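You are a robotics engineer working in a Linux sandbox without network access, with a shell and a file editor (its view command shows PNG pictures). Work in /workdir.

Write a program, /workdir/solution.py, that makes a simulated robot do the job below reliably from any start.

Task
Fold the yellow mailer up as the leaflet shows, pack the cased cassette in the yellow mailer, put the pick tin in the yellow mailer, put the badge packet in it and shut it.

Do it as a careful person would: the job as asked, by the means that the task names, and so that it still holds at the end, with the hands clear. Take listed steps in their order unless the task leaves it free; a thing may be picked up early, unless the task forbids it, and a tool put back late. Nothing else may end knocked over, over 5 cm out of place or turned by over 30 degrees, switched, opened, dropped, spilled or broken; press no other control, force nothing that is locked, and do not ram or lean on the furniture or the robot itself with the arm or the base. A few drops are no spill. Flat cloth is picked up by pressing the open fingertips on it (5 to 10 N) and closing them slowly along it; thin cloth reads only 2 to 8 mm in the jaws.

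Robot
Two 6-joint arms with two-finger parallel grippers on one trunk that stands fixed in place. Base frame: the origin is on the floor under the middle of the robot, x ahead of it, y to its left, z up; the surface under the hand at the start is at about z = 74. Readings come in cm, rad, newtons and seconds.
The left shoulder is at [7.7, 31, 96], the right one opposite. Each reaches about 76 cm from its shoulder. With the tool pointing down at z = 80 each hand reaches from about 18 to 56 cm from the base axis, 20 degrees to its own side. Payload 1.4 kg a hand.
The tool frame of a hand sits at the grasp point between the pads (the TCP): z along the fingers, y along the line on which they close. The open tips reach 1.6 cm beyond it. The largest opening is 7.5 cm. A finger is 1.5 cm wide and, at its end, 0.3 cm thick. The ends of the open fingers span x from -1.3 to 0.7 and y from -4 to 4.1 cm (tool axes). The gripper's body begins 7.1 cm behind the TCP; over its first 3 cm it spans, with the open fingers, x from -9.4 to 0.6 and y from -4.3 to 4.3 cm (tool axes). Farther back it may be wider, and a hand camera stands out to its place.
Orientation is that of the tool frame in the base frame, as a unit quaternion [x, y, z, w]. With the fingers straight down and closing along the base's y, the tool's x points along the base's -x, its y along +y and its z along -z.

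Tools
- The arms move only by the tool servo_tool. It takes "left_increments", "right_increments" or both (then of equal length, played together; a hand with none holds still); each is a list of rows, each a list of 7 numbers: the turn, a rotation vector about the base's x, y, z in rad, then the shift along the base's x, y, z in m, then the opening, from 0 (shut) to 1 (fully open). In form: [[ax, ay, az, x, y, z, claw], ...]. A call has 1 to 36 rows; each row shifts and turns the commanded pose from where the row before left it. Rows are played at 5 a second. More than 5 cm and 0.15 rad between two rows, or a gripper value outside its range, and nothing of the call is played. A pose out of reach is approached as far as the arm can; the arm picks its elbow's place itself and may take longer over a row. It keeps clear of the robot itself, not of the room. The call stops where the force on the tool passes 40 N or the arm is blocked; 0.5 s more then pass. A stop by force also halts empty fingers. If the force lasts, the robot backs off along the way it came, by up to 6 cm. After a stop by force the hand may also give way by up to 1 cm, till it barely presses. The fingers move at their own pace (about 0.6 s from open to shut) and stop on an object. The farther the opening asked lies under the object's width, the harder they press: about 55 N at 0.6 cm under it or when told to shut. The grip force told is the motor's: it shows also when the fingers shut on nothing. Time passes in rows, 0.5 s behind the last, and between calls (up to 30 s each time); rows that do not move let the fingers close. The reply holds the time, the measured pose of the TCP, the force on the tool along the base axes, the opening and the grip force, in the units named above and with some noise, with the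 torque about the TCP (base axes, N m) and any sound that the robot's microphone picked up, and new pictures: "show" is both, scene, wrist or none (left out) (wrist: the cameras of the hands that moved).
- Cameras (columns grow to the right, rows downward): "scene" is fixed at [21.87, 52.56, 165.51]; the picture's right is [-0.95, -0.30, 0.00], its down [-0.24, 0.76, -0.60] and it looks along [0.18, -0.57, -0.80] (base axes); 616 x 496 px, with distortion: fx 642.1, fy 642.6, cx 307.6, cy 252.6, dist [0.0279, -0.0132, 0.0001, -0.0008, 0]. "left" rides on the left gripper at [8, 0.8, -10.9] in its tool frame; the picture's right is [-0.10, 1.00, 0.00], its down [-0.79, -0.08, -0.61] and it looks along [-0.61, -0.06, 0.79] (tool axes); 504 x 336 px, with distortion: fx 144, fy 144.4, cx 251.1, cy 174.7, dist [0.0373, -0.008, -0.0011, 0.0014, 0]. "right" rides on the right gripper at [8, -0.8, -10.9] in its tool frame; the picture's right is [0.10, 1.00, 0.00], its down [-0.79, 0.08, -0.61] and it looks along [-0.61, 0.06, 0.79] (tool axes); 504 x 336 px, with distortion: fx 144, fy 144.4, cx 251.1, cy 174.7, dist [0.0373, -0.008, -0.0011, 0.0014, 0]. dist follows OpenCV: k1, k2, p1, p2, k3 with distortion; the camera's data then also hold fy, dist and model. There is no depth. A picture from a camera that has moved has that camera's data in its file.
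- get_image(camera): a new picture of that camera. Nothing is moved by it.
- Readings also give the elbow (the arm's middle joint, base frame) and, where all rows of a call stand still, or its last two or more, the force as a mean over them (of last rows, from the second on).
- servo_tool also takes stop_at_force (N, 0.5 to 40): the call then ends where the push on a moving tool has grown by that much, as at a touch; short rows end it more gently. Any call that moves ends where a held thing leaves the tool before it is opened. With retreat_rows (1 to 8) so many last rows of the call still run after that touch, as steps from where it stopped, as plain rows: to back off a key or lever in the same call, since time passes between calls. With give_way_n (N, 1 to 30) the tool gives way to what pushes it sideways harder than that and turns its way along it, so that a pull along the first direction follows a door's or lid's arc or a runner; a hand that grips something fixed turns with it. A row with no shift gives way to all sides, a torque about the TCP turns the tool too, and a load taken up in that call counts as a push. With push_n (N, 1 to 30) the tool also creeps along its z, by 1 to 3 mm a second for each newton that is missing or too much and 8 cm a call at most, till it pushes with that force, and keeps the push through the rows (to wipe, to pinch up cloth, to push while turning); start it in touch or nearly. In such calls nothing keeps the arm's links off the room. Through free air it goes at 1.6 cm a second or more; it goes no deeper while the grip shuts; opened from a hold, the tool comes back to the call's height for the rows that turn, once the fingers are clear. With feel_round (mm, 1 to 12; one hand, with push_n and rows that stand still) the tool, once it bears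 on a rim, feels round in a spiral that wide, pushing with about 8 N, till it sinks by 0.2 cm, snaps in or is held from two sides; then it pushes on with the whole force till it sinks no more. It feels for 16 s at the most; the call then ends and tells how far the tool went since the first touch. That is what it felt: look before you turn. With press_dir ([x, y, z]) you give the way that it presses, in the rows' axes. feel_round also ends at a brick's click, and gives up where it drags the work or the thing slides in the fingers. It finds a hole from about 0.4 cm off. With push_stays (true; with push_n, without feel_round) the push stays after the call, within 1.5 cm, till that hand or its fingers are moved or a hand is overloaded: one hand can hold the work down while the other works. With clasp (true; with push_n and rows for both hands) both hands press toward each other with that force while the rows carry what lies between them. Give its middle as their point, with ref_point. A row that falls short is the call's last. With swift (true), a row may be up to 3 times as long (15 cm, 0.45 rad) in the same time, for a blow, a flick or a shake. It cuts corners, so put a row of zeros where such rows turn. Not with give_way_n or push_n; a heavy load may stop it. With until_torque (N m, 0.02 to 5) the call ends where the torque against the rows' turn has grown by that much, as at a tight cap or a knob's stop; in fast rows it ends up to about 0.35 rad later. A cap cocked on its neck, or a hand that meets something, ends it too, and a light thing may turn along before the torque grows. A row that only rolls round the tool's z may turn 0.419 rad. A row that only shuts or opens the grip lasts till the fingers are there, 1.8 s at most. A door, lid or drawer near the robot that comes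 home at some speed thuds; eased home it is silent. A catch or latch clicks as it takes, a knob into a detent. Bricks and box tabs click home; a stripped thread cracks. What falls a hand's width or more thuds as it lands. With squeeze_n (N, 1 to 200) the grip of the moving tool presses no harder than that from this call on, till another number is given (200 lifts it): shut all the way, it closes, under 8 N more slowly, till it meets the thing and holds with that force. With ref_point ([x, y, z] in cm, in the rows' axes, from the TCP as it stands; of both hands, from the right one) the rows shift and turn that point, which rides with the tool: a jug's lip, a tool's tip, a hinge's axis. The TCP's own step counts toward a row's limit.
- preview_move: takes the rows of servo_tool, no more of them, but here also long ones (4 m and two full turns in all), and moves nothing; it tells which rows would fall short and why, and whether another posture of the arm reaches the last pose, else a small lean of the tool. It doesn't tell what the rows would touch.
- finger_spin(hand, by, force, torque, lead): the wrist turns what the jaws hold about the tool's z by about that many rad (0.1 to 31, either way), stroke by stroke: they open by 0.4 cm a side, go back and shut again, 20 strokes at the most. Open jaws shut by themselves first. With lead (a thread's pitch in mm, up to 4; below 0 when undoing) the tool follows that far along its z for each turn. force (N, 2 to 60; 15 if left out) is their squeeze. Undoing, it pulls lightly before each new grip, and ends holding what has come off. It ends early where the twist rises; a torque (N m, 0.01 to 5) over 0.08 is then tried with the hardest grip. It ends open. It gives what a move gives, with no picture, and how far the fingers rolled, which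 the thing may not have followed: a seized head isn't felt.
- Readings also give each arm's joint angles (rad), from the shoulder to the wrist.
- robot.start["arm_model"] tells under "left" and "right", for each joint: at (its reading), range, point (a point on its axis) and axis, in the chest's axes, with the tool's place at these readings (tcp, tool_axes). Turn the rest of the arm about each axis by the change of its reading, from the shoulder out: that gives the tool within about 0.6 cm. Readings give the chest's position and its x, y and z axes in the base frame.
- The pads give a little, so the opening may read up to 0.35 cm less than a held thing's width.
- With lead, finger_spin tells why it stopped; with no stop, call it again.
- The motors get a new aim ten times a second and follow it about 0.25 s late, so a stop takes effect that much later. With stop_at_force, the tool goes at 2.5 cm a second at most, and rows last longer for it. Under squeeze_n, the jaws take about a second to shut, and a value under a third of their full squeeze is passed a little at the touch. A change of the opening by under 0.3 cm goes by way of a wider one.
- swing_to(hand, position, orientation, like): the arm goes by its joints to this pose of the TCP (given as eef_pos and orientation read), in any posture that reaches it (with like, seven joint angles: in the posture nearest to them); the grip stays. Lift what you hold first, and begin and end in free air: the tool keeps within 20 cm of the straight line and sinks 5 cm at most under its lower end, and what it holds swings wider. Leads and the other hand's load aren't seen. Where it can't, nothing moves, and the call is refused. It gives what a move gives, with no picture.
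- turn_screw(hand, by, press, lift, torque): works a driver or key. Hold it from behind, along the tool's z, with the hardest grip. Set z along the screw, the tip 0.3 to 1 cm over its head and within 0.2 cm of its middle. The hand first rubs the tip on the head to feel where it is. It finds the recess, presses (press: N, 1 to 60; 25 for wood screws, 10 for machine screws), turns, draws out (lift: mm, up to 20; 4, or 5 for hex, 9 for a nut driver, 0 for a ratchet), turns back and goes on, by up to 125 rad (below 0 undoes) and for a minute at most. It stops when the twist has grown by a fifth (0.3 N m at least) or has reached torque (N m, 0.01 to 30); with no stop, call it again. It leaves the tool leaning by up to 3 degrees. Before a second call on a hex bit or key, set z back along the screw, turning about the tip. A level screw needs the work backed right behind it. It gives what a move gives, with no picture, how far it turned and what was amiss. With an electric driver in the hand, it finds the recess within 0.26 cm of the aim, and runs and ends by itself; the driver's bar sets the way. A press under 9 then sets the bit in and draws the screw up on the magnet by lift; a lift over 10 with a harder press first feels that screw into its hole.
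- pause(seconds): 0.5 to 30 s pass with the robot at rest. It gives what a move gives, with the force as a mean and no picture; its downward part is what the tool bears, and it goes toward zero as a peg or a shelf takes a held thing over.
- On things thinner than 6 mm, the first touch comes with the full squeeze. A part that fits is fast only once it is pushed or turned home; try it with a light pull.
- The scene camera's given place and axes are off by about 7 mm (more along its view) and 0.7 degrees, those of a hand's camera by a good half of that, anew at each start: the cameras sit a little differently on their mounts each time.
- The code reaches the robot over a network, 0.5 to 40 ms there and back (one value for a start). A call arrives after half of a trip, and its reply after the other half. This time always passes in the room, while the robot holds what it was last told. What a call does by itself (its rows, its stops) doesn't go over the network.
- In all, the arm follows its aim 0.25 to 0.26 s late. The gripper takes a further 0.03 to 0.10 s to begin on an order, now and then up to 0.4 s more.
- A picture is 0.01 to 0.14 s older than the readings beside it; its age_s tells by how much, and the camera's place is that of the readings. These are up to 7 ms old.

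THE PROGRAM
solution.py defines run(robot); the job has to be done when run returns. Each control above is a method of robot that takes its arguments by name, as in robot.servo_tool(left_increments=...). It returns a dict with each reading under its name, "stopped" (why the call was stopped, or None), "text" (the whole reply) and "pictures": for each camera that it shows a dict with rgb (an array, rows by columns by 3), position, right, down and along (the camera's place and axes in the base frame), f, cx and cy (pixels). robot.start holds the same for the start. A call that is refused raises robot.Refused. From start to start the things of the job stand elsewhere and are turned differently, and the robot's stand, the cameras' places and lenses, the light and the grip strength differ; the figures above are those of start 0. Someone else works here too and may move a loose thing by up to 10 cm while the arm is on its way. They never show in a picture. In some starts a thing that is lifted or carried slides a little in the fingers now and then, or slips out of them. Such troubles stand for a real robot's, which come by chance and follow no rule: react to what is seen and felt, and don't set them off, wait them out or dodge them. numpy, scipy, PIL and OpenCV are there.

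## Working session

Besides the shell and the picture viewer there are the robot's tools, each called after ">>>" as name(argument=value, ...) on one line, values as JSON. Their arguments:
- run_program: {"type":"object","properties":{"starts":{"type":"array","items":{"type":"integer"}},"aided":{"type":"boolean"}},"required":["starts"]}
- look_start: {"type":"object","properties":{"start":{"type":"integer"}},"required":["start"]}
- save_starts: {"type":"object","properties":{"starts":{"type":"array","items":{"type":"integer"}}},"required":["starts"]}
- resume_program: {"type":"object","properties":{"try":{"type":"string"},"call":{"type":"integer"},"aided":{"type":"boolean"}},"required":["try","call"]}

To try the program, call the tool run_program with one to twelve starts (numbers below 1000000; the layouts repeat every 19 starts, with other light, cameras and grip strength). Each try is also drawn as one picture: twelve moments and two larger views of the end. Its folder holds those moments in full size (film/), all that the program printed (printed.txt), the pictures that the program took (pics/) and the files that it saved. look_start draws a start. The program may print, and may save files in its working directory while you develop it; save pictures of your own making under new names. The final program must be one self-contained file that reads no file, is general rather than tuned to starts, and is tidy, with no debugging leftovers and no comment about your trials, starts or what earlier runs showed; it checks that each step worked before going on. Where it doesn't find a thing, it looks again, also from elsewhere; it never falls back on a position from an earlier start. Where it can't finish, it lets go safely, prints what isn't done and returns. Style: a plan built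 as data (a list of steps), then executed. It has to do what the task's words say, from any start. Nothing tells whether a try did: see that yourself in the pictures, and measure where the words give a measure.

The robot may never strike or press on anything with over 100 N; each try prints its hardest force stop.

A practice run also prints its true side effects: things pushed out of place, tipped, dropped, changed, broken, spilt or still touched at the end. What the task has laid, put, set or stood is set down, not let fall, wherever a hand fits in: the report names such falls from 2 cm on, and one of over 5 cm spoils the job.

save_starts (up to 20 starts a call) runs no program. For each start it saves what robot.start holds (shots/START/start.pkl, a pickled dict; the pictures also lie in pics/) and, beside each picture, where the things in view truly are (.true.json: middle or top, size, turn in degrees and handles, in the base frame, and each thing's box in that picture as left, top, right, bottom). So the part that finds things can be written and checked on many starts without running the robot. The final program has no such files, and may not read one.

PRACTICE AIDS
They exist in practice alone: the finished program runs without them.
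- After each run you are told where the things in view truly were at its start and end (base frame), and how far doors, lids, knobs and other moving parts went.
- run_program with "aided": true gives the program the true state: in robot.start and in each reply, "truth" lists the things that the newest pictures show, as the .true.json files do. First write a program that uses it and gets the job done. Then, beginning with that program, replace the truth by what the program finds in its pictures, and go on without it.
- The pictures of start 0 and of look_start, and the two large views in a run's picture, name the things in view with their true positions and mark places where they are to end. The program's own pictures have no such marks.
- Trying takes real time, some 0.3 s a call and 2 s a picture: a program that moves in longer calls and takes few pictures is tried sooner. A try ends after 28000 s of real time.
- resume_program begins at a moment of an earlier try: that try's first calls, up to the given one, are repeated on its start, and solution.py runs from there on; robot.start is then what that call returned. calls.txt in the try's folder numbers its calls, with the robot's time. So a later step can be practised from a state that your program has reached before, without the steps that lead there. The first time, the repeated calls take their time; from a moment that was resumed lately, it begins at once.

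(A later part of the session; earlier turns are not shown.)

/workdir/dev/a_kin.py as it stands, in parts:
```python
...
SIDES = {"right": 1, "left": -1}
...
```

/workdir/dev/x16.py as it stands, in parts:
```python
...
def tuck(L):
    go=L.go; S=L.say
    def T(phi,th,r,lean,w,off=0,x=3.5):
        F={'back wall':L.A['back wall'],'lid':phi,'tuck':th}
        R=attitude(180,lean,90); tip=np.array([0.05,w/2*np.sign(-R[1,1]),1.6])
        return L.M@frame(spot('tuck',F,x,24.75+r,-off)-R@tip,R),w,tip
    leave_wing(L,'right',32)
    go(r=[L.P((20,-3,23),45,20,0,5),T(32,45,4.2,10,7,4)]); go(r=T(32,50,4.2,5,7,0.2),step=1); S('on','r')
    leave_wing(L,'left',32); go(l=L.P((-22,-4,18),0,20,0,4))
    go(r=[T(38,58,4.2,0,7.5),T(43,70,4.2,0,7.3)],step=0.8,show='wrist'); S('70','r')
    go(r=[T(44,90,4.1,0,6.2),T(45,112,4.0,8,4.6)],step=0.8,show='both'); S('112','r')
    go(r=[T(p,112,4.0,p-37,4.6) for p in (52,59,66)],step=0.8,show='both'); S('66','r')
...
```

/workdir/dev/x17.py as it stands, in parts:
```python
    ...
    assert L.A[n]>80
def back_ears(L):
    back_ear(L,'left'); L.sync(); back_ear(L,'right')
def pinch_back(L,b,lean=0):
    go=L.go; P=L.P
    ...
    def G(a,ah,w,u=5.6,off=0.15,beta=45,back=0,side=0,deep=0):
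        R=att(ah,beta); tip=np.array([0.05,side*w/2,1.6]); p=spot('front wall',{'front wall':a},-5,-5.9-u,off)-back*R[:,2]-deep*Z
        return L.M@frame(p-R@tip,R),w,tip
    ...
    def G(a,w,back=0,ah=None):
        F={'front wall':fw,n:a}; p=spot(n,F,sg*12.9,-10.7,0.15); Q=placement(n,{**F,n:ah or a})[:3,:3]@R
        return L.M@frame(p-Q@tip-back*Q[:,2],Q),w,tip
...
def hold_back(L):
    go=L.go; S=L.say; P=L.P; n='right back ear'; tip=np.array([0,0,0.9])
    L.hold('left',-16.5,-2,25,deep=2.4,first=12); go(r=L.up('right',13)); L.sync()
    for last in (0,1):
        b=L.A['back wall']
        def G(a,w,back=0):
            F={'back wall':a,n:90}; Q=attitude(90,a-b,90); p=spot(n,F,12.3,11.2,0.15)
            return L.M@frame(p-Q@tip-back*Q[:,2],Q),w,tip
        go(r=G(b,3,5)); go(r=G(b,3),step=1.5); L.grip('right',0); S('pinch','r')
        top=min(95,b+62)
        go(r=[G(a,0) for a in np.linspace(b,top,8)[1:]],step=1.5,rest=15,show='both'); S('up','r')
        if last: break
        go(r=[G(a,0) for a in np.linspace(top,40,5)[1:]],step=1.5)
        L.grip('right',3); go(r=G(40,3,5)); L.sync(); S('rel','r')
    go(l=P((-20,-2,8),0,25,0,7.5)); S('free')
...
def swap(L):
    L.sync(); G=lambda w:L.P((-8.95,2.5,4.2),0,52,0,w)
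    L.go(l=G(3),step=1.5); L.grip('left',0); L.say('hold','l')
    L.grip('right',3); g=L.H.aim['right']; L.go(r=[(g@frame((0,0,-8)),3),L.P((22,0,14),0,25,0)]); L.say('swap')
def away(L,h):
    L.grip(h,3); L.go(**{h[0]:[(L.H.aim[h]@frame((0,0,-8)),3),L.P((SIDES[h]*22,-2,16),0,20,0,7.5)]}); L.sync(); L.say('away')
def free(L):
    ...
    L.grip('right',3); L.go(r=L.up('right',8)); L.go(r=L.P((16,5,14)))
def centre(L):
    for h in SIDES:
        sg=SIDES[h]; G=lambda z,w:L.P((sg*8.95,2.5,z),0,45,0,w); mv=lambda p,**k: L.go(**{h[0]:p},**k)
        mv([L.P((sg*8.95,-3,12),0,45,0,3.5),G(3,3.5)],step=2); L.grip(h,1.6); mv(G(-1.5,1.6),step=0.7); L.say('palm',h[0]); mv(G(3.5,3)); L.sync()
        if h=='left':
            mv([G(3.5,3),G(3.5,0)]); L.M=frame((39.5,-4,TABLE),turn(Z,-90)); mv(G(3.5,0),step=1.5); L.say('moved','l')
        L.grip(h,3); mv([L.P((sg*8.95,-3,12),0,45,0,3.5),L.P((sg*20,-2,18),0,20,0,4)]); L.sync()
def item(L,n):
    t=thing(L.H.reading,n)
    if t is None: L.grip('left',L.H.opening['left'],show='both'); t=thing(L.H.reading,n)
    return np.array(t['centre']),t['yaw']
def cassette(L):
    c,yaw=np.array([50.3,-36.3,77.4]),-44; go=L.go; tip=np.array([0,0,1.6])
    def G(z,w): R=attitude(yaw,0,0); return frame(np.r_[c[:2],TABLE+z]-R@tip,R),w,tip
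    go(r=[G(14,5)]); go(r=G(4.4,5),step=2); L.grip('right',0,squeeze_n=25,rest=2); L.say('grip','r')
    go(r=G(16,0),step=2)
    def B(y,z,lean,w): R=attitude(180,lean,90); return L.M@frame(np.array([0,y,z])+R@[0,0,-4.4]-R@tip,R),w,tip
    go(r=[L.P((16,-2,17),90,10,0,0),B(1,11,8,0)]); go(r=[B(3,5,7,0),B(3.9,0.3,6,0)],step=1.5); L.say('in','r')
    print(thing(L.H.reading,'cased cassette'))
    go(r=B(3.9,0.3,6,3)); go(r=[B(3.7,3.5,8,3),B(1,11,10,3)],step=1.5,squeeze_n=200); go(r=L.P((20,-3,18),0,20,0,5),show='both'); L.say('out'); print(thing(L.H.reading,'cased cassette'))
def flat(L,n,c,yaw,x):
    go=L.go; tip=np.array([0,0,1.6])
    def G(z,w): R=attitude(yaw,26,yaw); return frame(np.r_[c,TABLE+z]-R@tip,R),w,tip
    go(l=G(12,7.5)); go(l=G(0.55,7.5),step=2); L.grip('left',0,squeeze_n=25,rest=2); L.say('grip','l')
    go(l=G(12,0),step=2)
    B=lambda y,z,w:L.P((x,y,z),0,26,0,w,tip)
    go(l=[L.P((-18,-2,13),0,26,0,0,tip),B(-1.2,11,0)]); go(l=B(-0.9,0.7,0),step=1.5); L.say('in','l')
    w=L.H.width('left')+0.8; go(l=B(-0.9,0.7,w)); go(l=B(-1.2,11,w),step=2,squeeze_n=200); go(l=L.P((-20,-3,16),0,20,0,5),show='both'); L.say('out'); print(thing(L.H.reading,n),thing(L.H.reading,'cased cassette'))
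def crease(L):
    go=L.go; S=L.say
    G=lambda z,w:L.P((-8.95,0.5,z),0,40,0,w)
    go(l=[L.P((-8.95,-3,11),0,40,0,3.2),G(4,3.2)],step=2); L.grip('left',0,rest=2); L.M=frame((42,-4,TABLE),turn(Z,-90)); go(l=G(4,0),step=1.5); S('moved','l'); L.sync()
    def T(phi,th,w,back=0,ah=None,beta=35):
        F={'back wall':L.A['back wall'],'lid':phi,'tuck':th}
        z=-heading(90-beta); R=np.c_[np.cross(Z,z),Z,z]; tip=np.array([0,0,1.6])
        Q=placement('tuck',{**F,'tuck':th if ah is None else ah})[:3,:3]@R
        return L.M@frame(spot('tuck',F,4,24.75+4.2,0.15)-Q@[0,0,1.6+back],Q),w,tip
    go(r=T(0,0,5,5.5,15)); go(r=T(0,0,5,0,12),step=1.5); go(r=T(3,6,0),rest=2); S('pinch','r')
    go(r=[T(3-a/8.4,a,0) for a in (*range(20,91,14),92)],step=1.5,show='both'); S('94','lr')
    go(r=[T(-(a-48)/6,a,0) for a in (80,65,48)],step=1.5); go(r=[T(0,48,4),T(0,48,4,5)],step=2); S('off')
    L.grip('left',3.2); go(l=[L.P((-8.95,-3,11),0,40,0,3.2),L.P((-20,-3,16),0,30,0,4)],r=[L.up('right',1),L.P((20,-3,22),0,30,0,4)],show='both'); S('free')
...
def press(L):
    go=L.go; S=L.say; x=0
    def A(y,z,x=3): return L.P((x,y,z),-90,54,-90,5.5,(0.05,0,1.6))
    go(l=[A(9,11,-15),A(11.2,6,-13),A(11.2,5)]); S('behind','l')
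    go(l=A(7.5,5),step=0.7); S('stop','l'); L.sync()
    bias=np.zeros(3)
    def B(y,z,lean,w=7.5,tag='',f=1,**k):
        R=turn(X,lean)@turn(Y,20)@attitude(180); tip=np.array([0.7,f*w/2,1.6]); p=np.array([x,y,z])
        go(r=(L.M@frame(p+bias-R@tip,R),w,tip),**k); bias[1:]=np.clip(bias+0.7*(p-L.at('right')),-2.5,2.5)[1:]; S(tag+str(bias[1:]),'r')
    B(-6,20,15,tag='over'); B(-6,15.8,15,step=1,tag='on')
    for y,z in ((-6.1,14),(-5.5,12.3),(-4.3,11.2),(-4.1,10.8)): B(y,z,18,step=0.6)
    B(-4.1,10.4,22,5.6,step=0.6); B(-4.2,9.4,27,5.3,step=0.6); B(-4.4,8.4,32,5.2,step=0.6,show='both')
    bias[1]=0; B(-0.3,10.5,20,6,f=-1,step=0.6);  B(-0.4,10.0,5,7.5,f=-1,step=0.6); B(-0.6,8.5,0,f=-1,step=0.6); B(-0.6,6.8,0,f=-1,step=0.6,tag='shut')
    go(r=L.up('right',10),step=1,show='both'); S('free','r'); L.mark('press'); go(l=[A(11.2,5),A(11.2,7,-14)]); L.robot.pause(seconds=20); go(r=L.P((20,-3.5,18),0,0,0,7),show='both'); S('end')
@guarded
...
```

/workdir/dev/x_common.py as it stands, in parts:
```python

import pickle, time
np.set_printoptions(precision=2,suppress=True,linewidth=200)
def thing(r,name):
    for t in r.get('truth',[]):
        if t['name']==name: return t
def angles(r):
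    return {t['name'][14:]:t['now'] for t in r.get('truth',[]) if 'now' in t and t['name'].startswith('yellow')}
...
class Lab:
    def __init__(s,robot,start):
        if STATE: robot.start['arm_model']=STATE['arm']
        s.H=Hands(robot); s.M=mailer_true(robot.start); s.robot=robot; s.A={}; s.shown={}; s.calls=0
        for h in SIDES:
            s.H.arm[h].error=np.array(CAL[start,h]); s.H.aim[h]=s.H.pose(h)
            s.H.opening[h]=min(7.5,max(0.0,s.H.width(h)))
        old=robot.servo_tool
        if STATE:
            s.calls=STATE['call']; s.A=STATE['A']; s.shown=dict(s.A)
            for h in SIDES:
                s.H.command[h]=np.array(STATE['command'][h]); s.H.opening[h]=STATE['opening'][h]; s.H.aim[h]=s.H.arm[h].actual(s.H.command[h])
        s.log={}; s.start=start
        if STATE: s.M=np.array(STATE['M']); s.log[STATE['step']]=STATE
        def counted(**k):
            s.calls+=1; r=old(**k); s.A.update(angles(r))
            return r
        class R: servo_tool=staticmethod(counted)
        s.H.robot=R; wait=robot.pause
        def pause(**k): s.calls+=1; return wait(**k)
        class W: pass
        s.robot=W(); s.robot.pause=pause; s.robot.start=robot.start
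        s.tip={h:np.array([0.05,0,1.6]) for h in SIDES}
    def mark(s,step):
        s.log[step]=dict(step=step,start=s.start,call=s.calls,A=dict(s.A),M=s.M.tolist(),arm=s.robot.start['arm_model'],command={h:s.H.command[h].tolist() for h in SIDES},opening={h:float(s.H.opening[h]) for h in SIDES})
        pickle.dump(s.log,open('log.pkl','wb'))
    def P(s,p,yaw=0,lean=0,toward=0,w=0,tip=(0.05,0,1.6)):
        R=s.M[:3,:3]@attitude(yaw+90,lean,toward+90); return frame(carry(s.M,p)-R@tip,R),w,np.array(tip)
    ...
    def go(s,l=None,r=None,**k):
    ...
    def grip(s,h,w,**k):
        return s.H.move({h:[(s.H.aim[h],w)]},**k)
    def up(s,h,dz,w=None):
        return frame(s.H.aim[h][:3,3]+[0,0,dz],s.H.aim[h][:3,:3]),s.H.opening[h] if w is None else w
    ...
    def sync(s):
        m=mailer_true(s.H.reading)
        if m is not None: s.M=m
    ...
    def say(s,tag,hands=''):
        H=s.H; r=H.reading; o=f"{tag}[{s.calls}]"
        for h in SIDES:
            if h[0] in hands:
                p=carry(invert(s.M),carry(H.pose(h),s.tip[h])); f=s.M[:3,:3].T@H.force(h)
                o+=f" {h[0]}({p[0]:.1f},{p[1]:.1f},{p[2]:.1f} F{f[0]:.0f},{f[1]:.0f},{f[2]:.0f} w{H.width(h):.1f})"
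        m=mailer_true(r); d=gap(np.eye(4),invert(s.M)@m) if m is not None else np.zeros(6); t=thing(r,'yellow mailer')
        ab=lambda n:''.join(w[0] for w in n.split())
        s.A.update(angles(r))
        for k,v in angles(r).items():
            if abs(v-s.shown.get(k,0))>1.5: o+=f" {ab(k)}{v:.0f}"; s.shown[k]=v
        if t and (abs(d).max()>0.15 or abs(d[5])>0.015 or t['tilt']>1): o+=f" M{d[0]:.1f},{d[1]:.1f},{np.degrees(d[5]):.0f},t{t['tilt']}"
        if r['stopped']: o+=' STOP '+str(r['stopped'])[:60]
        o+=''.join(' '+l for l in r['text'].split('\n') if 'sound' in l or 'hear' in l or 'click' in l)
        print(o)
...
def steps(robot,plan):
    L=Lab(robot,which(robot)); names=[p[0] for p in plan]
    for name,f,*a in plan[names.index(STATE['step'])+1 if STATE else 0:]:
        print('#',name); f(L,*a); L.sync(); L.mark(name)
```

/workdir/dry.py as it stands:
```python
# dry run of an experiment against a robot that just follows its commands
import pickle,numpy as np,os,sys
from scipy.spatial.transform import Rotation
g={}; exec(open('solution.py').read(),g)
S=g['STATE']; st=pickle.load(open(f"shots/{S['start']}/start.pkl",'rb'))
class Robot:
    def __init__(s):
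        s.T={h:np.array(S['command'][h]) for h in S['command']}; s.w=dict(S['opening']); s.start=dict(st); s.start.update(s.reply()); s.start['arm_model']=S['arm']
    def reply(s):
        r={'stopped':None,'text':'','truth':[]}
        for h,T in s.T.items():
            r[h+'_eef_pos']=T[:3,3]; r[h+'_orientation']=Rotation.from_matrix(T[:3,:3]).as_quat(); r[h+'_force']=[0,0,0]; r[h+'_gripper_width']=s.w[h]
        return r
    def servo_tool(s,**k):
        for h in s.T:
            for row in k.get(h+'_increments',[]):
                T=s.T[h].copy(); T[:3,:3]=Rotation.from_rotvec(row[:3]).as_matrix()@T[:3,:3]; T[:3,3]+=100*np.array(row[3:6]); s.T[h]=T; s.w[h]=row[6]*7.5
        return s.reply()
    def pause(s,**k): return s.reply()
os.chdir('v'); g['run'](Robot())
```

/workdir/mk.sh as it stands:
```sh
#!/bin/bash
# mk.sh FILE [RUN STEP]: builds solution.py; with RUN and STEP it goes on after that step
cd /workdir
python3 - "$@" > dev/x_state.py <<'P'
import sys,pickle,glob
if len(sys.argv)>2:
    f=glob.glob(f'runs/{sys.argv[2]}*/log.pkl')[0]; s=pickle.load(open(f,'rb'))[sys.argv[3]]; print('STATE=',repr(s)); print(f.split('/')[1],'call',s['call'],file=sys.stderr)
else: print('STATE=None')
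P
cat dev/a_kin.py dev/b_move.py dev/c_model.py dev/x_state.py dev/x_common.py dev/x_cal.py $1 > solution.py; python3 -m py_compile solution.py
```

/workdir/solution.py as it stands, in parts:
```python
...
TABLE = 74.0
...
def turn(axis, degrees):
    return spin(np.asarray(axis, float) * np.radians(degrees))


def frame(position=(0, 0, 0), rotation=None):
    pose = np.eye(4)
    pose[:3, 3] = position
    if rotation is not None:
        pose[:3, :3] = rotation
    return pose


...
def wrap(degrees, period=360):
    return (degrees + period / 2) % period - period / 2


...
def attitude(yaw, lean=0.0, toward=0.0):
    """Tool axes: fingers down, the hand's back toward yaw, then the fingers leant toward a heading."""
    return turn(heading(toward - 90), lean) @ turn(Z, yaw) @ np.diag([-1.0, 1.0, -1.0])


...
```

View /workdir/v/a.png

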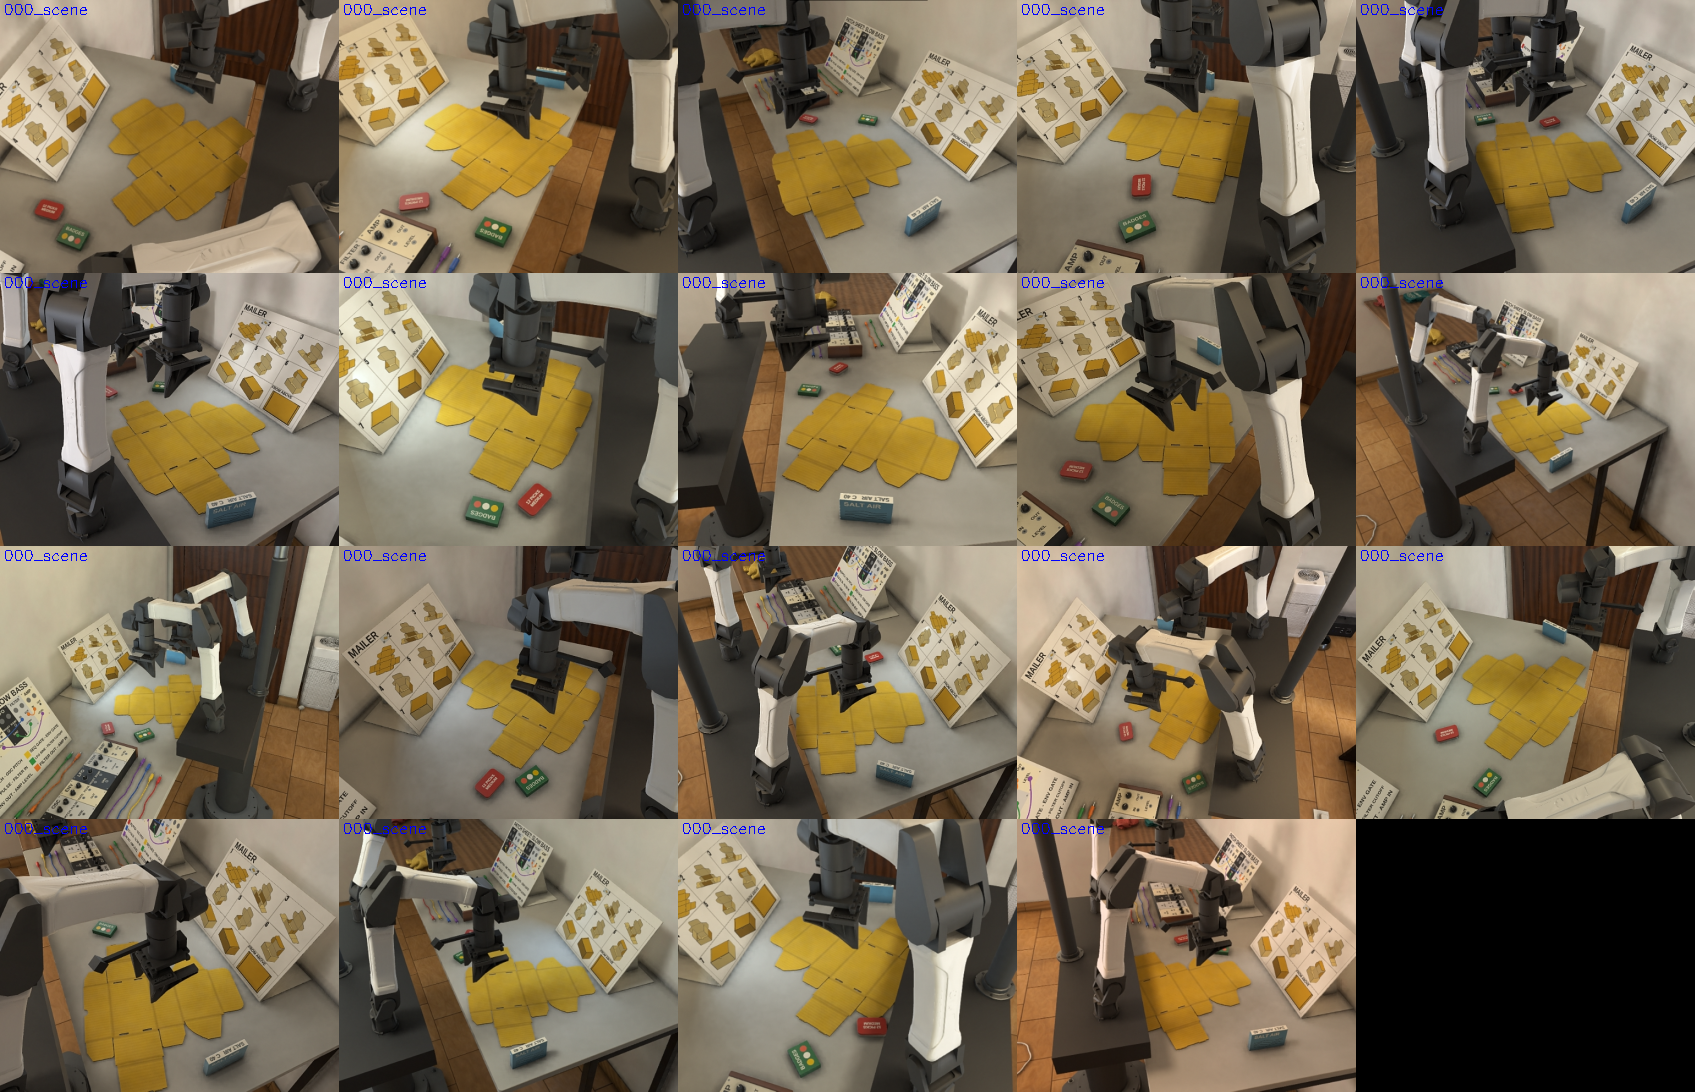

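```bash
cd /workdir && python3 - <<'P'
s=open('dev/x_common.py').read()
s=s.replace("s.robot=W(); s.robot.pause=pause; s.robot.start=robot.start","s.robot=W(); s.robot.pause=pause; s.robot.start=robot.start; s.real=robot; s.n=0; s.step=''")
s=s.replace("""        H=s.H; r=H.reading; o=f"{tag}[{s.calls}]"
""","""        H=s.H; r=H.reading; o=f"{tag}[{s.calls}]"
        if RECORD:
            pics={}; tr={}
            for c in ('scene','left','right'):
                g=s.real.get_image(camera=c); s.calls+=1; p=dict(g['pictures'][c]); p['rgb']=cv2.imencode('.png',p['rgb'])[1]; pics[c]=p
                tr.update({t['name']:t for t in g.get('truth',[])}); s.A.update(angles(g))
            if s.n==0: print(list(g.keys()))
            pickle.dump(dict(tag=s.step+' '+tag,pictures=pics,truth=tr,A=dict(s.A),reading={k:v for k,v in r.items() if k not in('pictures','truth')},last={k:v for k,v in g.items() if k not in('pictures','truth')}),open(f'm{s.n:03d}.pkl','wb')); s.n+=1
""")
s=s.replace("print('#',name); f(L,*a)","print('#',name); L.step=name; f(L,*a)")
s=s.replace("import pickle, time","import pickle, time\nRECORD=True")
open('dev/x_common.py','w').write(s)
s=open('dev/x17.py').read()
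a=s.index("def centre(L):"); b=s.index("def item(L,n):")
s=s[:a]+'''def centre(L):
    h='left'; sg=-1; G=lambda z,w:L.P((sg*8.95,2.5,z),0,45,0,w); mv=lambda p,**k: L.go(l=p,**k)
    mv([L.P((sg*8.95,-3,12),0,45,0,3.5),G(3.5,3.5)],step=2); L.grip(h,0,rest=2); L.M=frame((39.5,-4,TABLE),turn(Z,-90)); mv(G(3.5,0),step=1.5); L.say('moved','l')
    L.grip(h,3); mv([L.P((sg*8.95,-3,12),0,45,0,3.5),L.P((sg*20,-2,18),0,20,0,4)]); L.sync(); L.say('free')
'''+s[b:]
s=s.replace("c,yaw=np.array([50.3,-36.3,77.4]),-44;","t=thing(L.robot.start,'cased cassette'); c,yaw=np.array(t['centre']),wrap(t['yaw'],180);")
s=s.replace("    go=L.go; tip=np.array([0,0,1.6])\n    def G(z,w): R=attitude(yaw,26,yaw)","    go=L.go; tip=np.array([0,0,1.6]); t=thing(L.robot.start,n); c,yaw=t['centre'][:2],wrap(t['yaw'],180)\n    def G(z,w): R=attitude(yaw,26,yaw)")
s=s.replace("L.M=frame((42,-4,TABLE),turn(Z,-90)); go(l=G(4,0)","L.M=frame((41.5,-1,TABLE),turn(Z,-90)); go(l=G(4,0)")
s=s.replace("def back_ears(L):\n","def back_ears(L):\n    L.say('start')\n")
s=s.replace(",show='both'","").replace(",show='wrist'","").replace("L.mark('press'); ","")
s=s.replace("; print(thing(L.H.reading,'cased cassette'))","").replace("    print(thing(L.H.reading,'cased cassette'))\n","").replace("; print(thing(L.H.reading,n),thing(L.H.reading,'cased cassette'))","")
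open('dev/x17.py','w').write(s)
P
./mk.sh dev/x17.py; grep -n "show=" solution.py | head
```

```text
(no output)
```

>>> run_program(starts=[6,5], aided=true)

```text
start 6: the program ran to its end; ended at 246 s after 262 calls; force stops 0; side effects: mailer left side is still touched; mailer left inner is still touched; picture: runs/063_start6/film.png
truly, at the start (base frame, cm): yellow mailer middle [32.6, -3.9, 74.1], turned -103.0 degrees; cased cassette middle [50.3, -36.3, 77.4], turned -44.0 degrees; yellow mailer inside top [33.0, -3.9, 74.3], turned -103.0 degrees; pick tin middle [27.3, 22.3, 74.8], turned -118.0 degrees; badge packet middle [37.1, 27.4, 74.8], turned -1.0 degrees; yellow mailer right outer wall middle [29.5, -16.5, 74.1], turned to -0.0 degrees (shut 90.0, open 0.0); yellow mailer right wall top middle [28.6, -20.4, 74.1], turned to 0.0 degrees (shut 90.0, open 0.0); yellow mailer right back ear middle [39.0, -17.4, 74.1], turned to 0.0 degrees (shut 90.0, open 0.0); yellow mailer right front ear middle [20.7, -13.0, 74.1], turned to -0.0 degrees (shut 90.0, open 0.0); yellow mailer left front ear middle [26.1, 9.7, 74.1], turned to -0.0 degrees (shut 90.0, open 0.0); yellow mailer left wall top middle [36.5, 12.7, 74.1], turned to 0.0 degrees (shut 90.0, open 0.0); yellow mailer right inner wall middle [27.7, -24.2, 74.1], turned to 0.0 degrees (shut 90.0, open 0.0); yellow mailer left outer wall middle [35.6, 8.8, 74.1], turned to -0.0 degrees (shut 90.0, open 0.0); yellow mailer back wall middle [41.9, -6.1, 74.1], turned to -0.0 degrees (shut 90.0, open 0.0); yellow mailer left inner wall middle [37.4, 16.5, 74.1], turned to 0.0 degrees (shut 90.0, open 0.0); yellow mailer front wall middle [23.3, -1.6, 74.1], turned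 to -0.0 degrees (shut 90.0, open 0.0)
truly, at the end (base frame, cm): yellow mailer middle [36.3, -9.6, 74.3], turned -92.0 degrees; cased cassette middle [50.3, -36.3, 77.4], turned -44.0 degrees; pick tin middle [27.3, 22.3, 74.8], turned -118.0 degrees; badge packet middle [37.1, 27.4, 74.8], turned -1.0 degrees; yellow mailer left inner wall middle [36.5, -1.0, 78.2], turned to 98.8 degrees (shut 90.0, open 0.0); yellow mailer left outer wall middle [36.6, -0.3, 78.1], turned to 89.7 degrees (shut 90.0, open 0.0); yellow mailer left wall top middle [36.6, -0.7, 81.8], turned to 81.5 degrees (shut 90.0, open 0.0); yellow mailer left front ear middle [33.1, -0.5, 78.1], turned to 89.5 degrees (shut 90.0, open 0.0); yellow mailer right front ear middle [32.5, -18.5, 77.8], turned to 90.7 degrees (shut 90.0, open 0.0); yellow mailer right back ear middle [39.4, -18.8, 77.8], turned to 89.4 degrees (shut 90.0, open 0.0); yellow mailer left lid wing middle [43.2, 0.9, 87.5], turned to 0.1 degrees (shut 90.0, open 0.0); yellow mailer back wall middle [42.3, -9.9, 78.0], turned to 87.8 degrees (shut 90.0, open 0.0); yellow mailer right lid wing middle [42.4, -20.9, 87.1], turned to 0.1 degrees (shut 90.0, open 0.0); yellow mailer right outer wall middle [35.8, -22.6, 74.2], turned to 0.9 degrees (shut 90.0, open 0.0); yellow mailer front wall middle [30.1, -9.5, 77.9], turned to 86.3 degrees (shut 90.0, open 0.0); yellow mailer right wall top middle [35.7, -26.6, 74.2], turned to -0.1 degrees (shut 90.0, open 0.0)
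truly, parts that move: yellow mailer right outer wall turns from 90 (shut) to 0 (open) degrees: -0 at the start, -0.3 to 8.7 on the way, 0.9 at the end; yellow mailer right wall top turns from 90 (shut) to 0 (open) degrees: 0 at the start, -0.3 to 0 on the way, -0.1 at the end; yellow mailer right back ear turns from 90 (shut) to 0 (open) degrees: 0 at the start, 0 to 172 on the way, 89.4 at the end; yellow mailer right front ear turns from 90 (shut) to 0 (open) degrees: -0 at the start, -24.7 to 163.8 on the way, 90.7 at the end; yellow mailer left front ear turns from 90 (shut) to 0 (open) degrees: -0 at the start, -24.7 to 165.6 on the way, 89.5 at the end; yellow mailer left wall top turns from 90 (shut) to 0 (open) degrees: 0 at the start, -0.2 to 99.4 on the way, 81.5 at the end; yellow mailer right inner wall turns from 90 (shut) to 0 (open) degrees: 0 at the start, -0.1 to 0.3 on the way, 0.2 at the end; yellow mailer left outer wall turns from 90 (shut) to 0 (open) degrees: -0 at the start, -1.1 to 90.4 on the way, 89.7 at the end
 r(9.0,8.5,5.5 F-0,-1,0 w3.0) bw21
pinch[70] r(8.9,8.4,5.4 F-0,-2,0 w0.2)
# tilt
hold[75] l(-7.0,-7.5,0.2 F-3,-2,14 w0.0)
tip[79] r(10.2,-4.0,14.8 F2,5,-1 w0.2) l(-6.5,-7.6,0.3 F-2,-3,11 w0.0) rbe86 lfe2 low2 fw50 bw28 lbe87 M1.2,-3.5,-8,t51
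down[85] r(8.8,8.4,5.2 F3,-10,-1 w0.2) rbe89 bw20 low1 fw21 M-0.1,-0.2,0,t4
# shift
pinch[91] r(9.0,8.6,5.4 F-0,1,1 w0.2)
moved[95] r(9.0,8.3,5.3 F1,-6,0 w0.2) M0.0,-0.4,0,t0
# front
pinch[104] l(-4.3,-8.0,5.4 F-1,-2,3 w0.2) fw54 M1.1,1.1,0,t3
126[108] l(-4.3,-1.7,5.2 F-1,-5,4 w0.2) lfe-0 fw122 M1.1,1.3,-1,t1
hold[113] r(4.3,3.0,0.2 F4,-7,19 w3.0)
flat[118] l(-5.0,-2.2,3.1 F-5,-3,12 w3.9) lfe-15 fw142 rfe-15
off[123] l(-8.1,-7.9,9.9 F1,-0,-2 w3.8) lfe-11 fw87 rfe-11 M0.0,-0.1,-1,t0
# rfe
hold[129] l(-16.4,0.0,0.1 F-0,-1,8 w7.5)
pinch[136] r(12.4,-5.0,4.9 F1,-0,1 w0.2) rfe28 M0.1,-0.6,-1,t0
ear[141] r(5.4,-5.4,4.9 F-1,2,0 w0.2) rfe164 low-1 M0.1,-0.3,0,t0
out[147] r(9.0,-2.8,12.9 F-0,-0,-2 w3.0) rfe91 M0.1,-0.3,0,t0
# lfe
hold[152] r(16.5,0.1,0.4 F0,-4,17 w7.5)
pinch[159] l(-12.2,-4.6,5.5 F-1,-3,1 w0.2) lfe28 fw85
ear[164] l(-5.2,-5.5,5.1 F4,2,1 w0.2) lfe166
out[170] l(-9.1,-3.0,12.7 F-1,-0,-2 w3.0) lfe92
# back
hold[175] l(-16.4,-2.0,0.3 F-4,-8,20 w7.5)
pinch[182] r(8.9,9.8,5.1 F0,-3,1 w0.2) l-2
up[186] r(8.9,3.6,6.2 F0,-1,4 w0.2) rbe91 bw81 M-0.0,0.2,0,t0
rel[192] r(9.2,5.9,10.4 F-0,0,-1 w3.0) bw36
pinch[198] r(8.9,8.1,6.0 F1,-2,0 w0.2)
up[202] r(9.0,2.4,5.4 F1,-0,4 w0.2) bw92
free[206]
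# lcurl
roll[210] r(9.6,2.7,5.7 F-0,3,-1 w0.2) row9 bw89 M0.0,0.0,1,t9
lifted[215] l(-19.5,0.2,4.8 F-0,1,-2 w0.0) liw8 rbe92 lwt9 row2 low22 M0.1,0.0,1,t1
85[219] l(-9.6,0.3,10.6 F-1,-0,0 w0.0) liw4 lwt5 low85 lbe89 M0.3,-0.1,2,t1
45[223] l(-6.4,0.8,10.2 F-2,-0,-0 w6.2) lwt32 liw13 low90 M0.4,0.0,1,t0
95[227] l(-4.5,1.0,7.5 F-2,-1,2 w6.5) lwt82 liw11 M0.4,0.0,1,t0
140[231] l(-4.4,1.2,4.0 F-2,-0,1 w5.7) liw33 lwt99 M0.4,0.0,1,t0
# lseat
shut[236] l(-7.4,1.6,4.5 F-5,-4,5 w1.1) liw120 lwt60 rbe95 lfe90 M0.8,0.3,-1,t2
upright[240] l(-8.2,1.4,3.8 F3,2,2 w0.8) M0.9,0.1,0,t0
light[244] l(-8.3,1.4,3.7 F2,1,1 w0.9) liw118 lwt62 M0.9,0.1,0,t0
down[248] l(-8.2,1.9,1.1 F-1,-2,10 w0.9) liw98 lwt82 M0.9,0.1,0,t0 heard: click, click
up[252] l(-8.5,0.4,2.1 F3,2,-1 w2.0) rbe93
# swap
hold[257] l(-9.1,2.3,4.0 F1,1,-1 w0.9) M-0.2,0.2,-1,t1
PLATE right -0.4
FAIL Trouble("right hand out of reach, approached as far as the arm can: row 2 (row 2: the arm would meet the robot's body; short by 1.6 cm and 0.0 rad)") [('run', 611), ('steps', 400), ('swap', 520)]

start 5: the program ran to its end; ended at 249 s after 262 calls; force stops 0; side effects: mailer left side is still touched; mailer left inner is still touched; picture: runs/063_start5/film.png
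truly, at the start (base frame, cm): yellow mailer middle [36.1, -8.6, 74.1], turned -93.0 degrees; cased cassette middle [34.6, -37.5, 77.4], turned -16.0 degrees; yellow mailer inside top [36.5, -8.6, 74.3], turned -93.0 degrees; pick tin middle [32.4, 27.2, 74.8], turned 105.0 degrees; badge packet middle [51.2, 19.6, 74.8], turned -42.0 degrees; yellow mailer left inner wall middle [37.1, 12.3, 74.1], turned to 0.0 degrees (shut 90.0, open 0.0); yellow mailer left wall top middle [36.9, 8.4, 74.1], turned to 0.0 degrees (shut 90.0, open 0.0); yellow mailer left front ear middle [27.2, 3.5, 74.1], turned to -0.0 degrees (shut 90.0, open 0.0); yellow mailer left outer wall middle [36.7, 4.4, 74.1], turned to -0.0 degrees (shut 90.0, open 0.0); yellow mailer right front ear middle [26.1, -19.8, 74.1], turned to -0.0 degrees (shut 90.0, open 0.0); yellow mailer front wall middle [26.6, -8.2, 74.1], turned to -0.0 degrees (shut 90.0, open 0.0); yellow mailer right outer wall middle [35.5, -21.6, 74.1], turned to -0.0 degrees (shut 90.0, open 0.0); yellow mailer left back ear middle [46.1, 2.6, 74.1], turned to 0.0 degrees (shut 90.0, open 0.0); yellow mailer right wall top middle [35.3, -25.6, 74.1], turned to 0.0 degrees (shut 90.0, open 0.0); yellow mailer right inner wall middle [35.1, -29.5, 74.1], turned to 0.0 degrees (shut 90.0, open 0.0); yellow mailer right back ear middle [44.9, -20.7, 74.1], turned to 0.0 degrees (shut 90.0, open 0.0)
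truly, at the end (base frame, cm): yellow mailer middle [37.2, -8.8, 74.3], turned -91.0 degrees; cased cassette middle [34.1, -37.6, 77.4], turned -16.0 degrees; badge packet middle [51.2, 19.6, 74.8], turned -42.0 degrees; yellow mailer left inner wall middle [37.3, -0.2, 78.2], turned to 98.5 degrees (shut 90.0, open 0.0); yellow mailer left outer wall middle [37.4, 0.5, 78.1], turned to 89.7 degrees (shut 90.0, open 0.0); yellow mailer left wall top middle [37.3, 0.1, 81.8], turned to 81.8 degrees (shut 90.0, open 0.0); yellow mailer left front ear middle [33.8, 0.2, 78.1], turned to 89.5 degrees (shut 90.0, open 0.0); yellow mailer right front ear middle [33.4, -17.7, 77.9], turned to 90.9 degrees (shut 90.0, open 0.0); yellow mailer right back ear middle [40.4, -17.9, 77.8], turned to 89.7 degrees (shut 90.0, open 0.0); yellow mailer left lid wing middle [43.9, 1.8, 87.5], turned to 0.1 degrees (shut 90.0, open 0.0); yellow mailer back wall middle [43.2, -9.0, 78.0], turned to 87.0 degrees (shut 90.0, open 0.0); yellow mailer right lid wing middle [43.5, -20.0, 87.2], turned to 0.1 degrees (shut 90.0, open 0.0); yellow mailer front wall middle [31.0, -8.7, 77.9], turned to 85.6 degrees (shut 90.0, open 0.0); yellow mailer right outer wall middle [36.9, -21.8, 74.2], turned to 0.6 degrees (shut 90.0, open 0.0); yellow mailer right wall top middle [36.8, -25.8, 74.2], turned to 0.0 degrees (shut 90.0, open 0.0); yellow mailer lid middle [43.7, -9.1, 87.3], turned to 0.2 degrees (shut 90.0, open 0.0)
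truly, parts that move: yellow mailer left inner wall turns from 90 (shut) to 0 (open) degrees: 0 at the start, 0 to 116.5 on the way, 98.5 at the end; yellow mailer left wall top turns from 90 (shut) to 0 (open) degrees: 0 at the start, -0.2 to 99.3 on the way, 81.8 at the end; yellow mailer left front ear turns from 90 (shut) to 0 (open) degrees: -0 at the start, -23.2 to 164.3 on the way, 89.5 at the end; yellow mailer left outer wall turns from 90 (shut) to 0 (open) degrees: -0 at the start, -1.8 to 90.4 on the way, 89.7 at the end; yellow mailer right front ear turns from 90 (shut) to 0 (open) degrees: -0 at the start, -23.2 to 164.6 on the way, 90.9 at the end; yellow mailer front wall turns from 90 (shut) to 0 (open) degrees: -0 at the start, -0 to 145 on the way, 85.6 at the end; yellow mailer right outer wall turns from 90 (shut) to 0 (open) degrees: -0 at the start, -0.1 to 8.4 on the way, 0.6 at the end; yellow mailer left back ear turns from 90 (shut) to 0 (open) degrees: 0 at the start, 0 to 172 on the way, 90 at the end
r(8.9,8.5,5.6 F0,-2,1 w0.2)
# tilt
hold[75] l(-6.9,-7.5,0.3 F-4,-3,15 w0.0) M-0.0,-0.1,1,t0
tip[79] r(10.1,-4.2,14.9 F1,1,2 w0.2) l(-6.4,-7.6,0.4 F-3,-3,12 w0.0) rbe85 lfe2 low2 fw49 bw29 lbe87 M1.3,-3.6,-8,t50
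down[85] r(8.9,8.4,5.3 F3,-8,0 w0.2) rbe90 bw20 low1 fw21 M-0.0,-0.5,0,t4
# shift
pinch[91] r(8.9,8.4,5.2 F-1,-2,0 w0.2)
moved[95] r(8.9,8.4,5.2 F2,-6,0 w0.2) M0.0,-0.1,1,t0
# front
pinch[104] l(-4.6,-8.2,4.8 F-1,-2,-2 w0.2) fw52 M0.3,-0.0,1,t5
126[108] l(-4.6,-2.0,3.9 F-2,-5,3 w0.2) fw122 M0.4,1.6,-0,t1
hold[113] r(4.5,3.1,-0.0 F-0,-2,16 w3.0)
flat[118] l(-4.9,-2.2,3.0 F-6,-6,13 w3.8) lfe-15 fw142 rfe-15 M0.0,0.0,-1,t0
off[123] l(-7.9,-7.8,9.8 F2,1,-0 w3.8) lfe-10 fw86 rfe-10 M0.0,0.0,-1,t0
# rfe
hold[129] l(-16.3,0.1,0.3 F0,-0,10 w7.5)
pinch[136] r(12.3,-4.6,5.2 F1,-3,1 w0.2) rfe28 M0.1,-0.2,0,t0
ear[141] r(5.2,-5.4,4.9 F-2,2,0 w0.2) rfe165 low-2
out[147] r(9.0,-2.9,12.9 F-2,7,-0 w3.0) rfe91
# lfe
hold[152] r(16.5,0.0,0.1 F2,-5,15 w7.5)
pinch[159] l(-12.2,-4.6,5.2 F-1,-2,1 w0.2) lfe28 low-0
ear[164] l(-5.0,-5.5,4.9 F3,2,1 w0.2) lfe164 fw84
out[170] l(-9.1,-3.1,12.6 F2,3,-3 w3.0) lfe90
# back
hold[175] l(-16.4,-2.2,0.4 F-6,-9,24 w7.5)
pinch[182] r(8.9,9.9,5.2 F1,1,0 w0.2)
up[186] r(8.8,3.6,6.2 F1,-1,3 w0.2) bw81 M0.1,0.2,0,t0
rel[192] r(9.1,6.0,10.5 F-1,6,-1 w3.0) bw37
pinch[198] r(8.8,8.3,6.3 F-1,2,1 w0.2)
up[202] r(8.8,2.4,5.6 F1,-0,4 w0.2) bw92 M-0.0,0.2,1,t0
free[206] M-0.0,0.2,1,t0
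# lcurl
roll[210] r(9.7,2.6,5.9 F0,0,-0 w0.2) row8 bw89 M0.1,0.4,-1,t8
lifted[215] l(-19.6,0.2,4.6 F-0,1,-1 w0.0) liw8 lwt9 row1 low21 M0.2,0.3,-1,t1
85[219] l(-9.6,0.3,10.5 F-2,-1,-1 w0.0) liw4 lwt5 low85 lbe89 M0.3,0.2,0,t1
45[223] l(-6.4,0.6,10.1 F-4,-2,0 w6.2) lwt34 liw13 low90 M0.4,0.2,-1,t0
95[227] l(-4.5,0.8,7.3 F-5,-3,2 w6.4) lwt86 liw10 M0.5,0.2,-1,t0
140[231] l(-4.2,0.9,3.8 F-0,-1,2 w5.6) liw36 lwt99 fw86 M0.5,0.2,-1,t0
# lseat
shut[236] l(-6.8,1.1,4.1 F-4,-4,4 w1.0) liw111 lwt69 rbe96 row3 M1.2,0.3,0,t3
upright[240] l(-8.4,1.0,3.3 F6,3,1 w0.8) liw116 lwt63 rbe92 row1 bw87 M0.5,0.1,0,t0
light[244] l(-8.5,1.0,3.3 F1,1,1 w0.9) M0.4,0.1,0,t0
down[248] l(-8.5,1.5,1.1 F-3,-4,12 w0.9) liw99 lwt82 M0.5,0.1,0,t0 heard: click, click
up[252] l(-8.5,0.5,2.3 F2,1,-1 w2.0) M-0.1,-0.0,1,t1
# swap
hold[257] l(-9.1,2.5,4.1 F1,1,-1 w0.9) rbe90 M-0.3,0.1,-2,t1
PLATE right 0.4
FAIL Trouble("right hand out of reach, approached as far as the arm can: row 2 (row 2: the arm would meet the robot's body; short by 0.6 cm and 0.0 rad)") [('run', 611), ('steps', 400), ('swap', 520)]
```

```bash
cd /workdir && python3 - <<'P'
s=open('dev/x17.py').read()
s=s.replace("g=L.H.aim['right']; L.go(r=[(g@frame((0,0,-8)),3),L.P((22,0,14),0,25,0)]); L.say('swap')","L.go(r=[L.up('right',5),L.P((22,0,14),0,25,0)]); L.say('swap')")
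s=s.replace("L.go(**{h[0]:[(L.H.aim[h]@frame((0,0,-8)),3),L.P((SIDES[h]*22,-2,16),0,20,0,7.5)]})","L.go(**{h[0]:[L.up(h,6),L.P((SIDES[h]*22,-2,16),0,20,0,7.5)]})")
open('dev/x17.py','w').write(s)
P
./mk.sh dev/x17.py 063_start6 lseat; python3 dry.py | grep -E "FAIL|PLATE|TABLE"
```

```text
FAIL AttributeError("'Robot' object has no attribute 'get_image'") [('run', 611), ('steps', 400), ('swap', 519)]063_start6 call 255
```

>>> resume_program(try="063_start6", call=255, aided=true)

```text
start 6: the program ran to its end; ended at 350 s after 137 calls; force stops 0; side effects: none; picture: runs/064_start6/film.png
truly, at the start (base frame, cm): yellow mailer middle [32.6, -3.9, 74.1], turned -103.0 degrees; cased cassette middle [50.3, -36.3, 77.4], turned -44.0 degrees; yellow mailer inside top [33.0, -3.9, 74.3], turned -103.0 degrees; pick tin middle [27.3, 22.3, 74.8], turned -118.0 degrees; badge packet middle [37.1, 27.4, 74.8], turned -1.0 degrees; yellow mailer right outer wall middle [29.5, -16.5, 74.1], turned to -0.0 degrees (shut 90.0, open 0.0); yellow mailer right wall top middle [28.6, -20.4, 74.1], turned to 0.0 degrees (shut 90.0, open 0.0); yellow mailer right back ear middle [39.0, -17.4, 74.1], turned to 0.0 degrees (shut 90.0, open 0.0); yellow mailer right front ear middle [20.7, -13.0, 74.1], turned to -0.0 degrees (shut 90.0, open 0.0); yellow mailer left front ear middle [26.1, 9.7, 74.1], turned to -0.0 degrees (shut 90.0, open 0.0); yellow mailer left wall top middle [36.5, 12.7, 74.1], turned to 0.0 degrees (shut 90.0, open 0.0); yellow mailer right inner wall middle [27.7, -24.2, 74.1], turned to 0.0 degrees (shut 90.0, open 0.0); yellow mailer left outer wall middle [35.6, 8.8, 74.1], turned to -0.0 degrees (shut 90.0, open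 0.0); yellow mailer back wall middle [41.9, -6.1, 74.1], turned to -0.0 degrees (shut 90.0, open 0.0); yellow mailer left inner wall middle [37.4, 16.5, 74.1], turned to 0.0 degrees (shut 90.0, open 0.0); yellow mailer front wall middle [23.3, -1.6, 74.1], turned to -0.0 degrees (shut 90.0, open 0.0)
truly, at the end (base frame, cm): yellow mailer middle [39.2, -7.1, 74.1], turned -88.0 degrees; cased cassette middle [42.7, -6.8, 77.7], turned 92.0 degrees; yellow mailer inside top [39.6, -7.1, 74.3], turned -88.0 degrees; pick tin middle [36.6, -9.3, 75.2], turned 177.0 degrees; badge packet middle [42.3, 26.1, 74.8], turned -3.0 degrees; yellow mailer left wall top middle [38.6, 9.9, 74.2], turned to -0.4 degrees (shut 90.0, open 0.0); yellow mailer left outer wall middle [38.7, 5.9, 74.2], turned to 0.1 degrees (shut 90.0, open 0.0); yellow mailer left inner wall middle [38.4, 13.8, 74.2], turned to 0.3 degrees (shut 90.0, open 0.0); yellow mailer left back ear middle [47.3, 2.4, 77.8], turned to 85.1 degrees (shut 90.0, open 0.0); yellow mailer left front ear middle [29.5, 4.2, 75.2], turned to 1.0 degrees (shut 90.0, open 0.0); yellow mailer left lid wing middle [57.1, 4.5, 78.2], turned to 0.1 degrees (shut 90.0, open 0.0); yellow mailer back wall middle [48.6, -6.7, 75.3], turned to 18.1 degrees (shut 90.0, open 0.0); yellow mailer front wall middle [29.9, -7.5, 75.2], turned to 16.1 degrees (shut 90.0, open 0.0); yellow mailer right inner wall middle [40.0, -28.0, 74.2], turned to 0.0 degrees (shut 90.0, open 0.0); yellow mailer right wall top middle [39.9, -24.1, 74.2], turned to -0.1 degrees (shut 90.0, open 0.0); yellow mailer right front ear middle [30.4, -19.1, 75.1], turned to 0.2 degrees (shut 90.0, open 0.0)
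truly, parts that move: yellow mailer right outer wall turns from 90 (shut) to 0 (open) degrees: -0 at the start, -0 to 2.1 on the way, 0.1 at the end; yellow mailer right wall top turns from 90 (shut) to 0 (open) degrees: 0 at the start, -0.1 to 0 on the way, -0.1 at the end; yellow mailer right back ear turns from 90 (shut) to 0 (open) degrees: 0 at the start, 0 to 172 on the way, 89.1 at the end; yellow mailer right front ear turns from 90 (shut) to 0 (open) degrees: -0 at the start, -0 to 0.2 on the way, 0.2 at the end; yellow mailer left front ear turns from 90 (shut) to 0 (open) degrees: -0 at the start, -0 to 1.4 on the way, 1 at the end; yellow mailer left wall top turns from 90 (shut) to 0 (open) degrees: 0 at the start, -0.4 to 0.5 on the way, -0.4 at the end; yellow mailer right inner wall turns from 90 (shut) to 0 (open) degrees: 0 at the start, -0.1 to 0.1 on the way, 0 at the end; yellow mailer left outer wall turns from 90 (shut) to 0 (open) degrees: -0 at the start, -0.2 to 4.7 on the way, 0.1 at the end
# swap
['stopped', 'text', 'taken', 'truth', 'pictures']
hold[257] l(-10.2,1.2,2.7 F0,1,-1 w0.0) low0 lwt-0 lbe85 rfe0 lfe1 rbe89 liw0 bw16
swap[262] fw16
# rcurl
roll[266] l(-10.8,1.2,2.6 F0,1,-1 w0.0)
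lifted[271] r(19.3,0.6,5.0 F1,1,-2 w0.0)
85[275] r(9.2,0.5,10.6 F1,2,-1 w0.0)
45[279] r(6.4,0.5,9.6 F1,4,-4 w6.2)
95[283] r(4.8,0.5,6.6 F3,-4,-0 w6.4)
140[287] r(5.6,0.5,2.9 F1,0,0 w5.6)
# laway
away[292]
# rseat
shut[297] r(9.2,0.3,2.1 F-1,1,-1 w0.0)
upright[301] r(8.8,0.4,2.7 F2,-3,0 w0.0)
light[305] r(8.8,0.5,2.8 F-0,1,-0 w0.0)
down[309] r(8.6,1.2,0.6 F2,-10,22 w0.0) M-0.1,0.4,0,t0
up[313] r(8.7,0.6,2.2 F-2,3,-2 w2.0) bw18 M-0.1,0.5,0,t0
# raway
away[318]
# centre
moved[324] l(-10.1,1.1,2.0 F2,2,-1 w0.0) M3.1,-0.3,2,t0
free[329]
# cassette
grip[335] r(29.4,10.2,4.4 F-0,-2,-0 w1.7)
in[341] r(-0.2,3.2,4.6 F2,-3,1 w1.7)
out[347]
# tin
grip[353] l(-30.2,-10.7,0.2 F3,0,10 w4.6)
in[359] l(2.6,-2.0,0.4 F-4,-2,3 w4.6)
out[365]
# packet
grip[371] l(-34.6,-1.9,0.2 F2,-4,14 w0.0)
in[377] l(-4.0,-2.3,0.3 F-1,-2,6 w0.0)
out[383]
# crease
moved[389] l(-10.1,-1.1,2.2 F-1,-2,0 w0.0) M6.1,-2.3,2,t0
FAIL Trouble('the right hand cannot reach [ 54. -21.  89.] (array([ 0.05,  1.29,  0.24,  1.71,  1.03, -0.53]), np.float64(-0.5254840646617733))') [('run', 611), ('steps', 400), ('crease', 563)]
```

```bash
cd /workdir && wc -l runs/063_start6/calls.txt runs/064_start6/calls.txt; head -8 runs/063_start6/calls.txt | cut -c1-150; sed -n 250,258p runs/063_start6/calls.txt | cut -c1-150; diff <(head -255 runs/063_start6/calls.txt) <(head -255 runs/064_start6/calls.txt) | head -20 | cut -c1-200
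```

```text
  262 runs/063_start6/calls.txt
  392 runs/064_start6/calls.txt
  654 total
1 0.1 s get_image
2 0.2 s get_image
3 0.2 s get_image
4 2.0 s servo_tool
5 3.3 s servo_tool
6 5.0 s servo_tool
7 5.1 s get_image
8 5.1 s get_image
250 239.9 s get_image
251 240.0 s get_image
252 241.7 s servo_tool
253 241.7 s get_image
254 241.8 s get_image
255 241.8 s get_image
256 243.0 s servo_tool
257 243.9 s servo_tool
258 243.9 s get_image
14,20c14,20
< 14 13.2 s servo_tool
< 15 13.3 s get_image
< 16 13.3 s get_image
< 17 13.4 s get_image
< 18 14.3 s servo_tool
< 19 16.0 s servo_tool
< 20 19.2 s servo_tool
---
> 14 13.4 s servo_tool
> 15 13.5 s get_image
> 16 13.5 s get_image
> 17 13.6 s get_image
> 18 14.5 s servo_tool
> 19 16.2 s servo_tool
> 20 19.4 s servo_tool
22,24c22,24
< 22 22.3 s servo_tool
< 23 22.3 s get_image
< 24 22.3 s get_image
```

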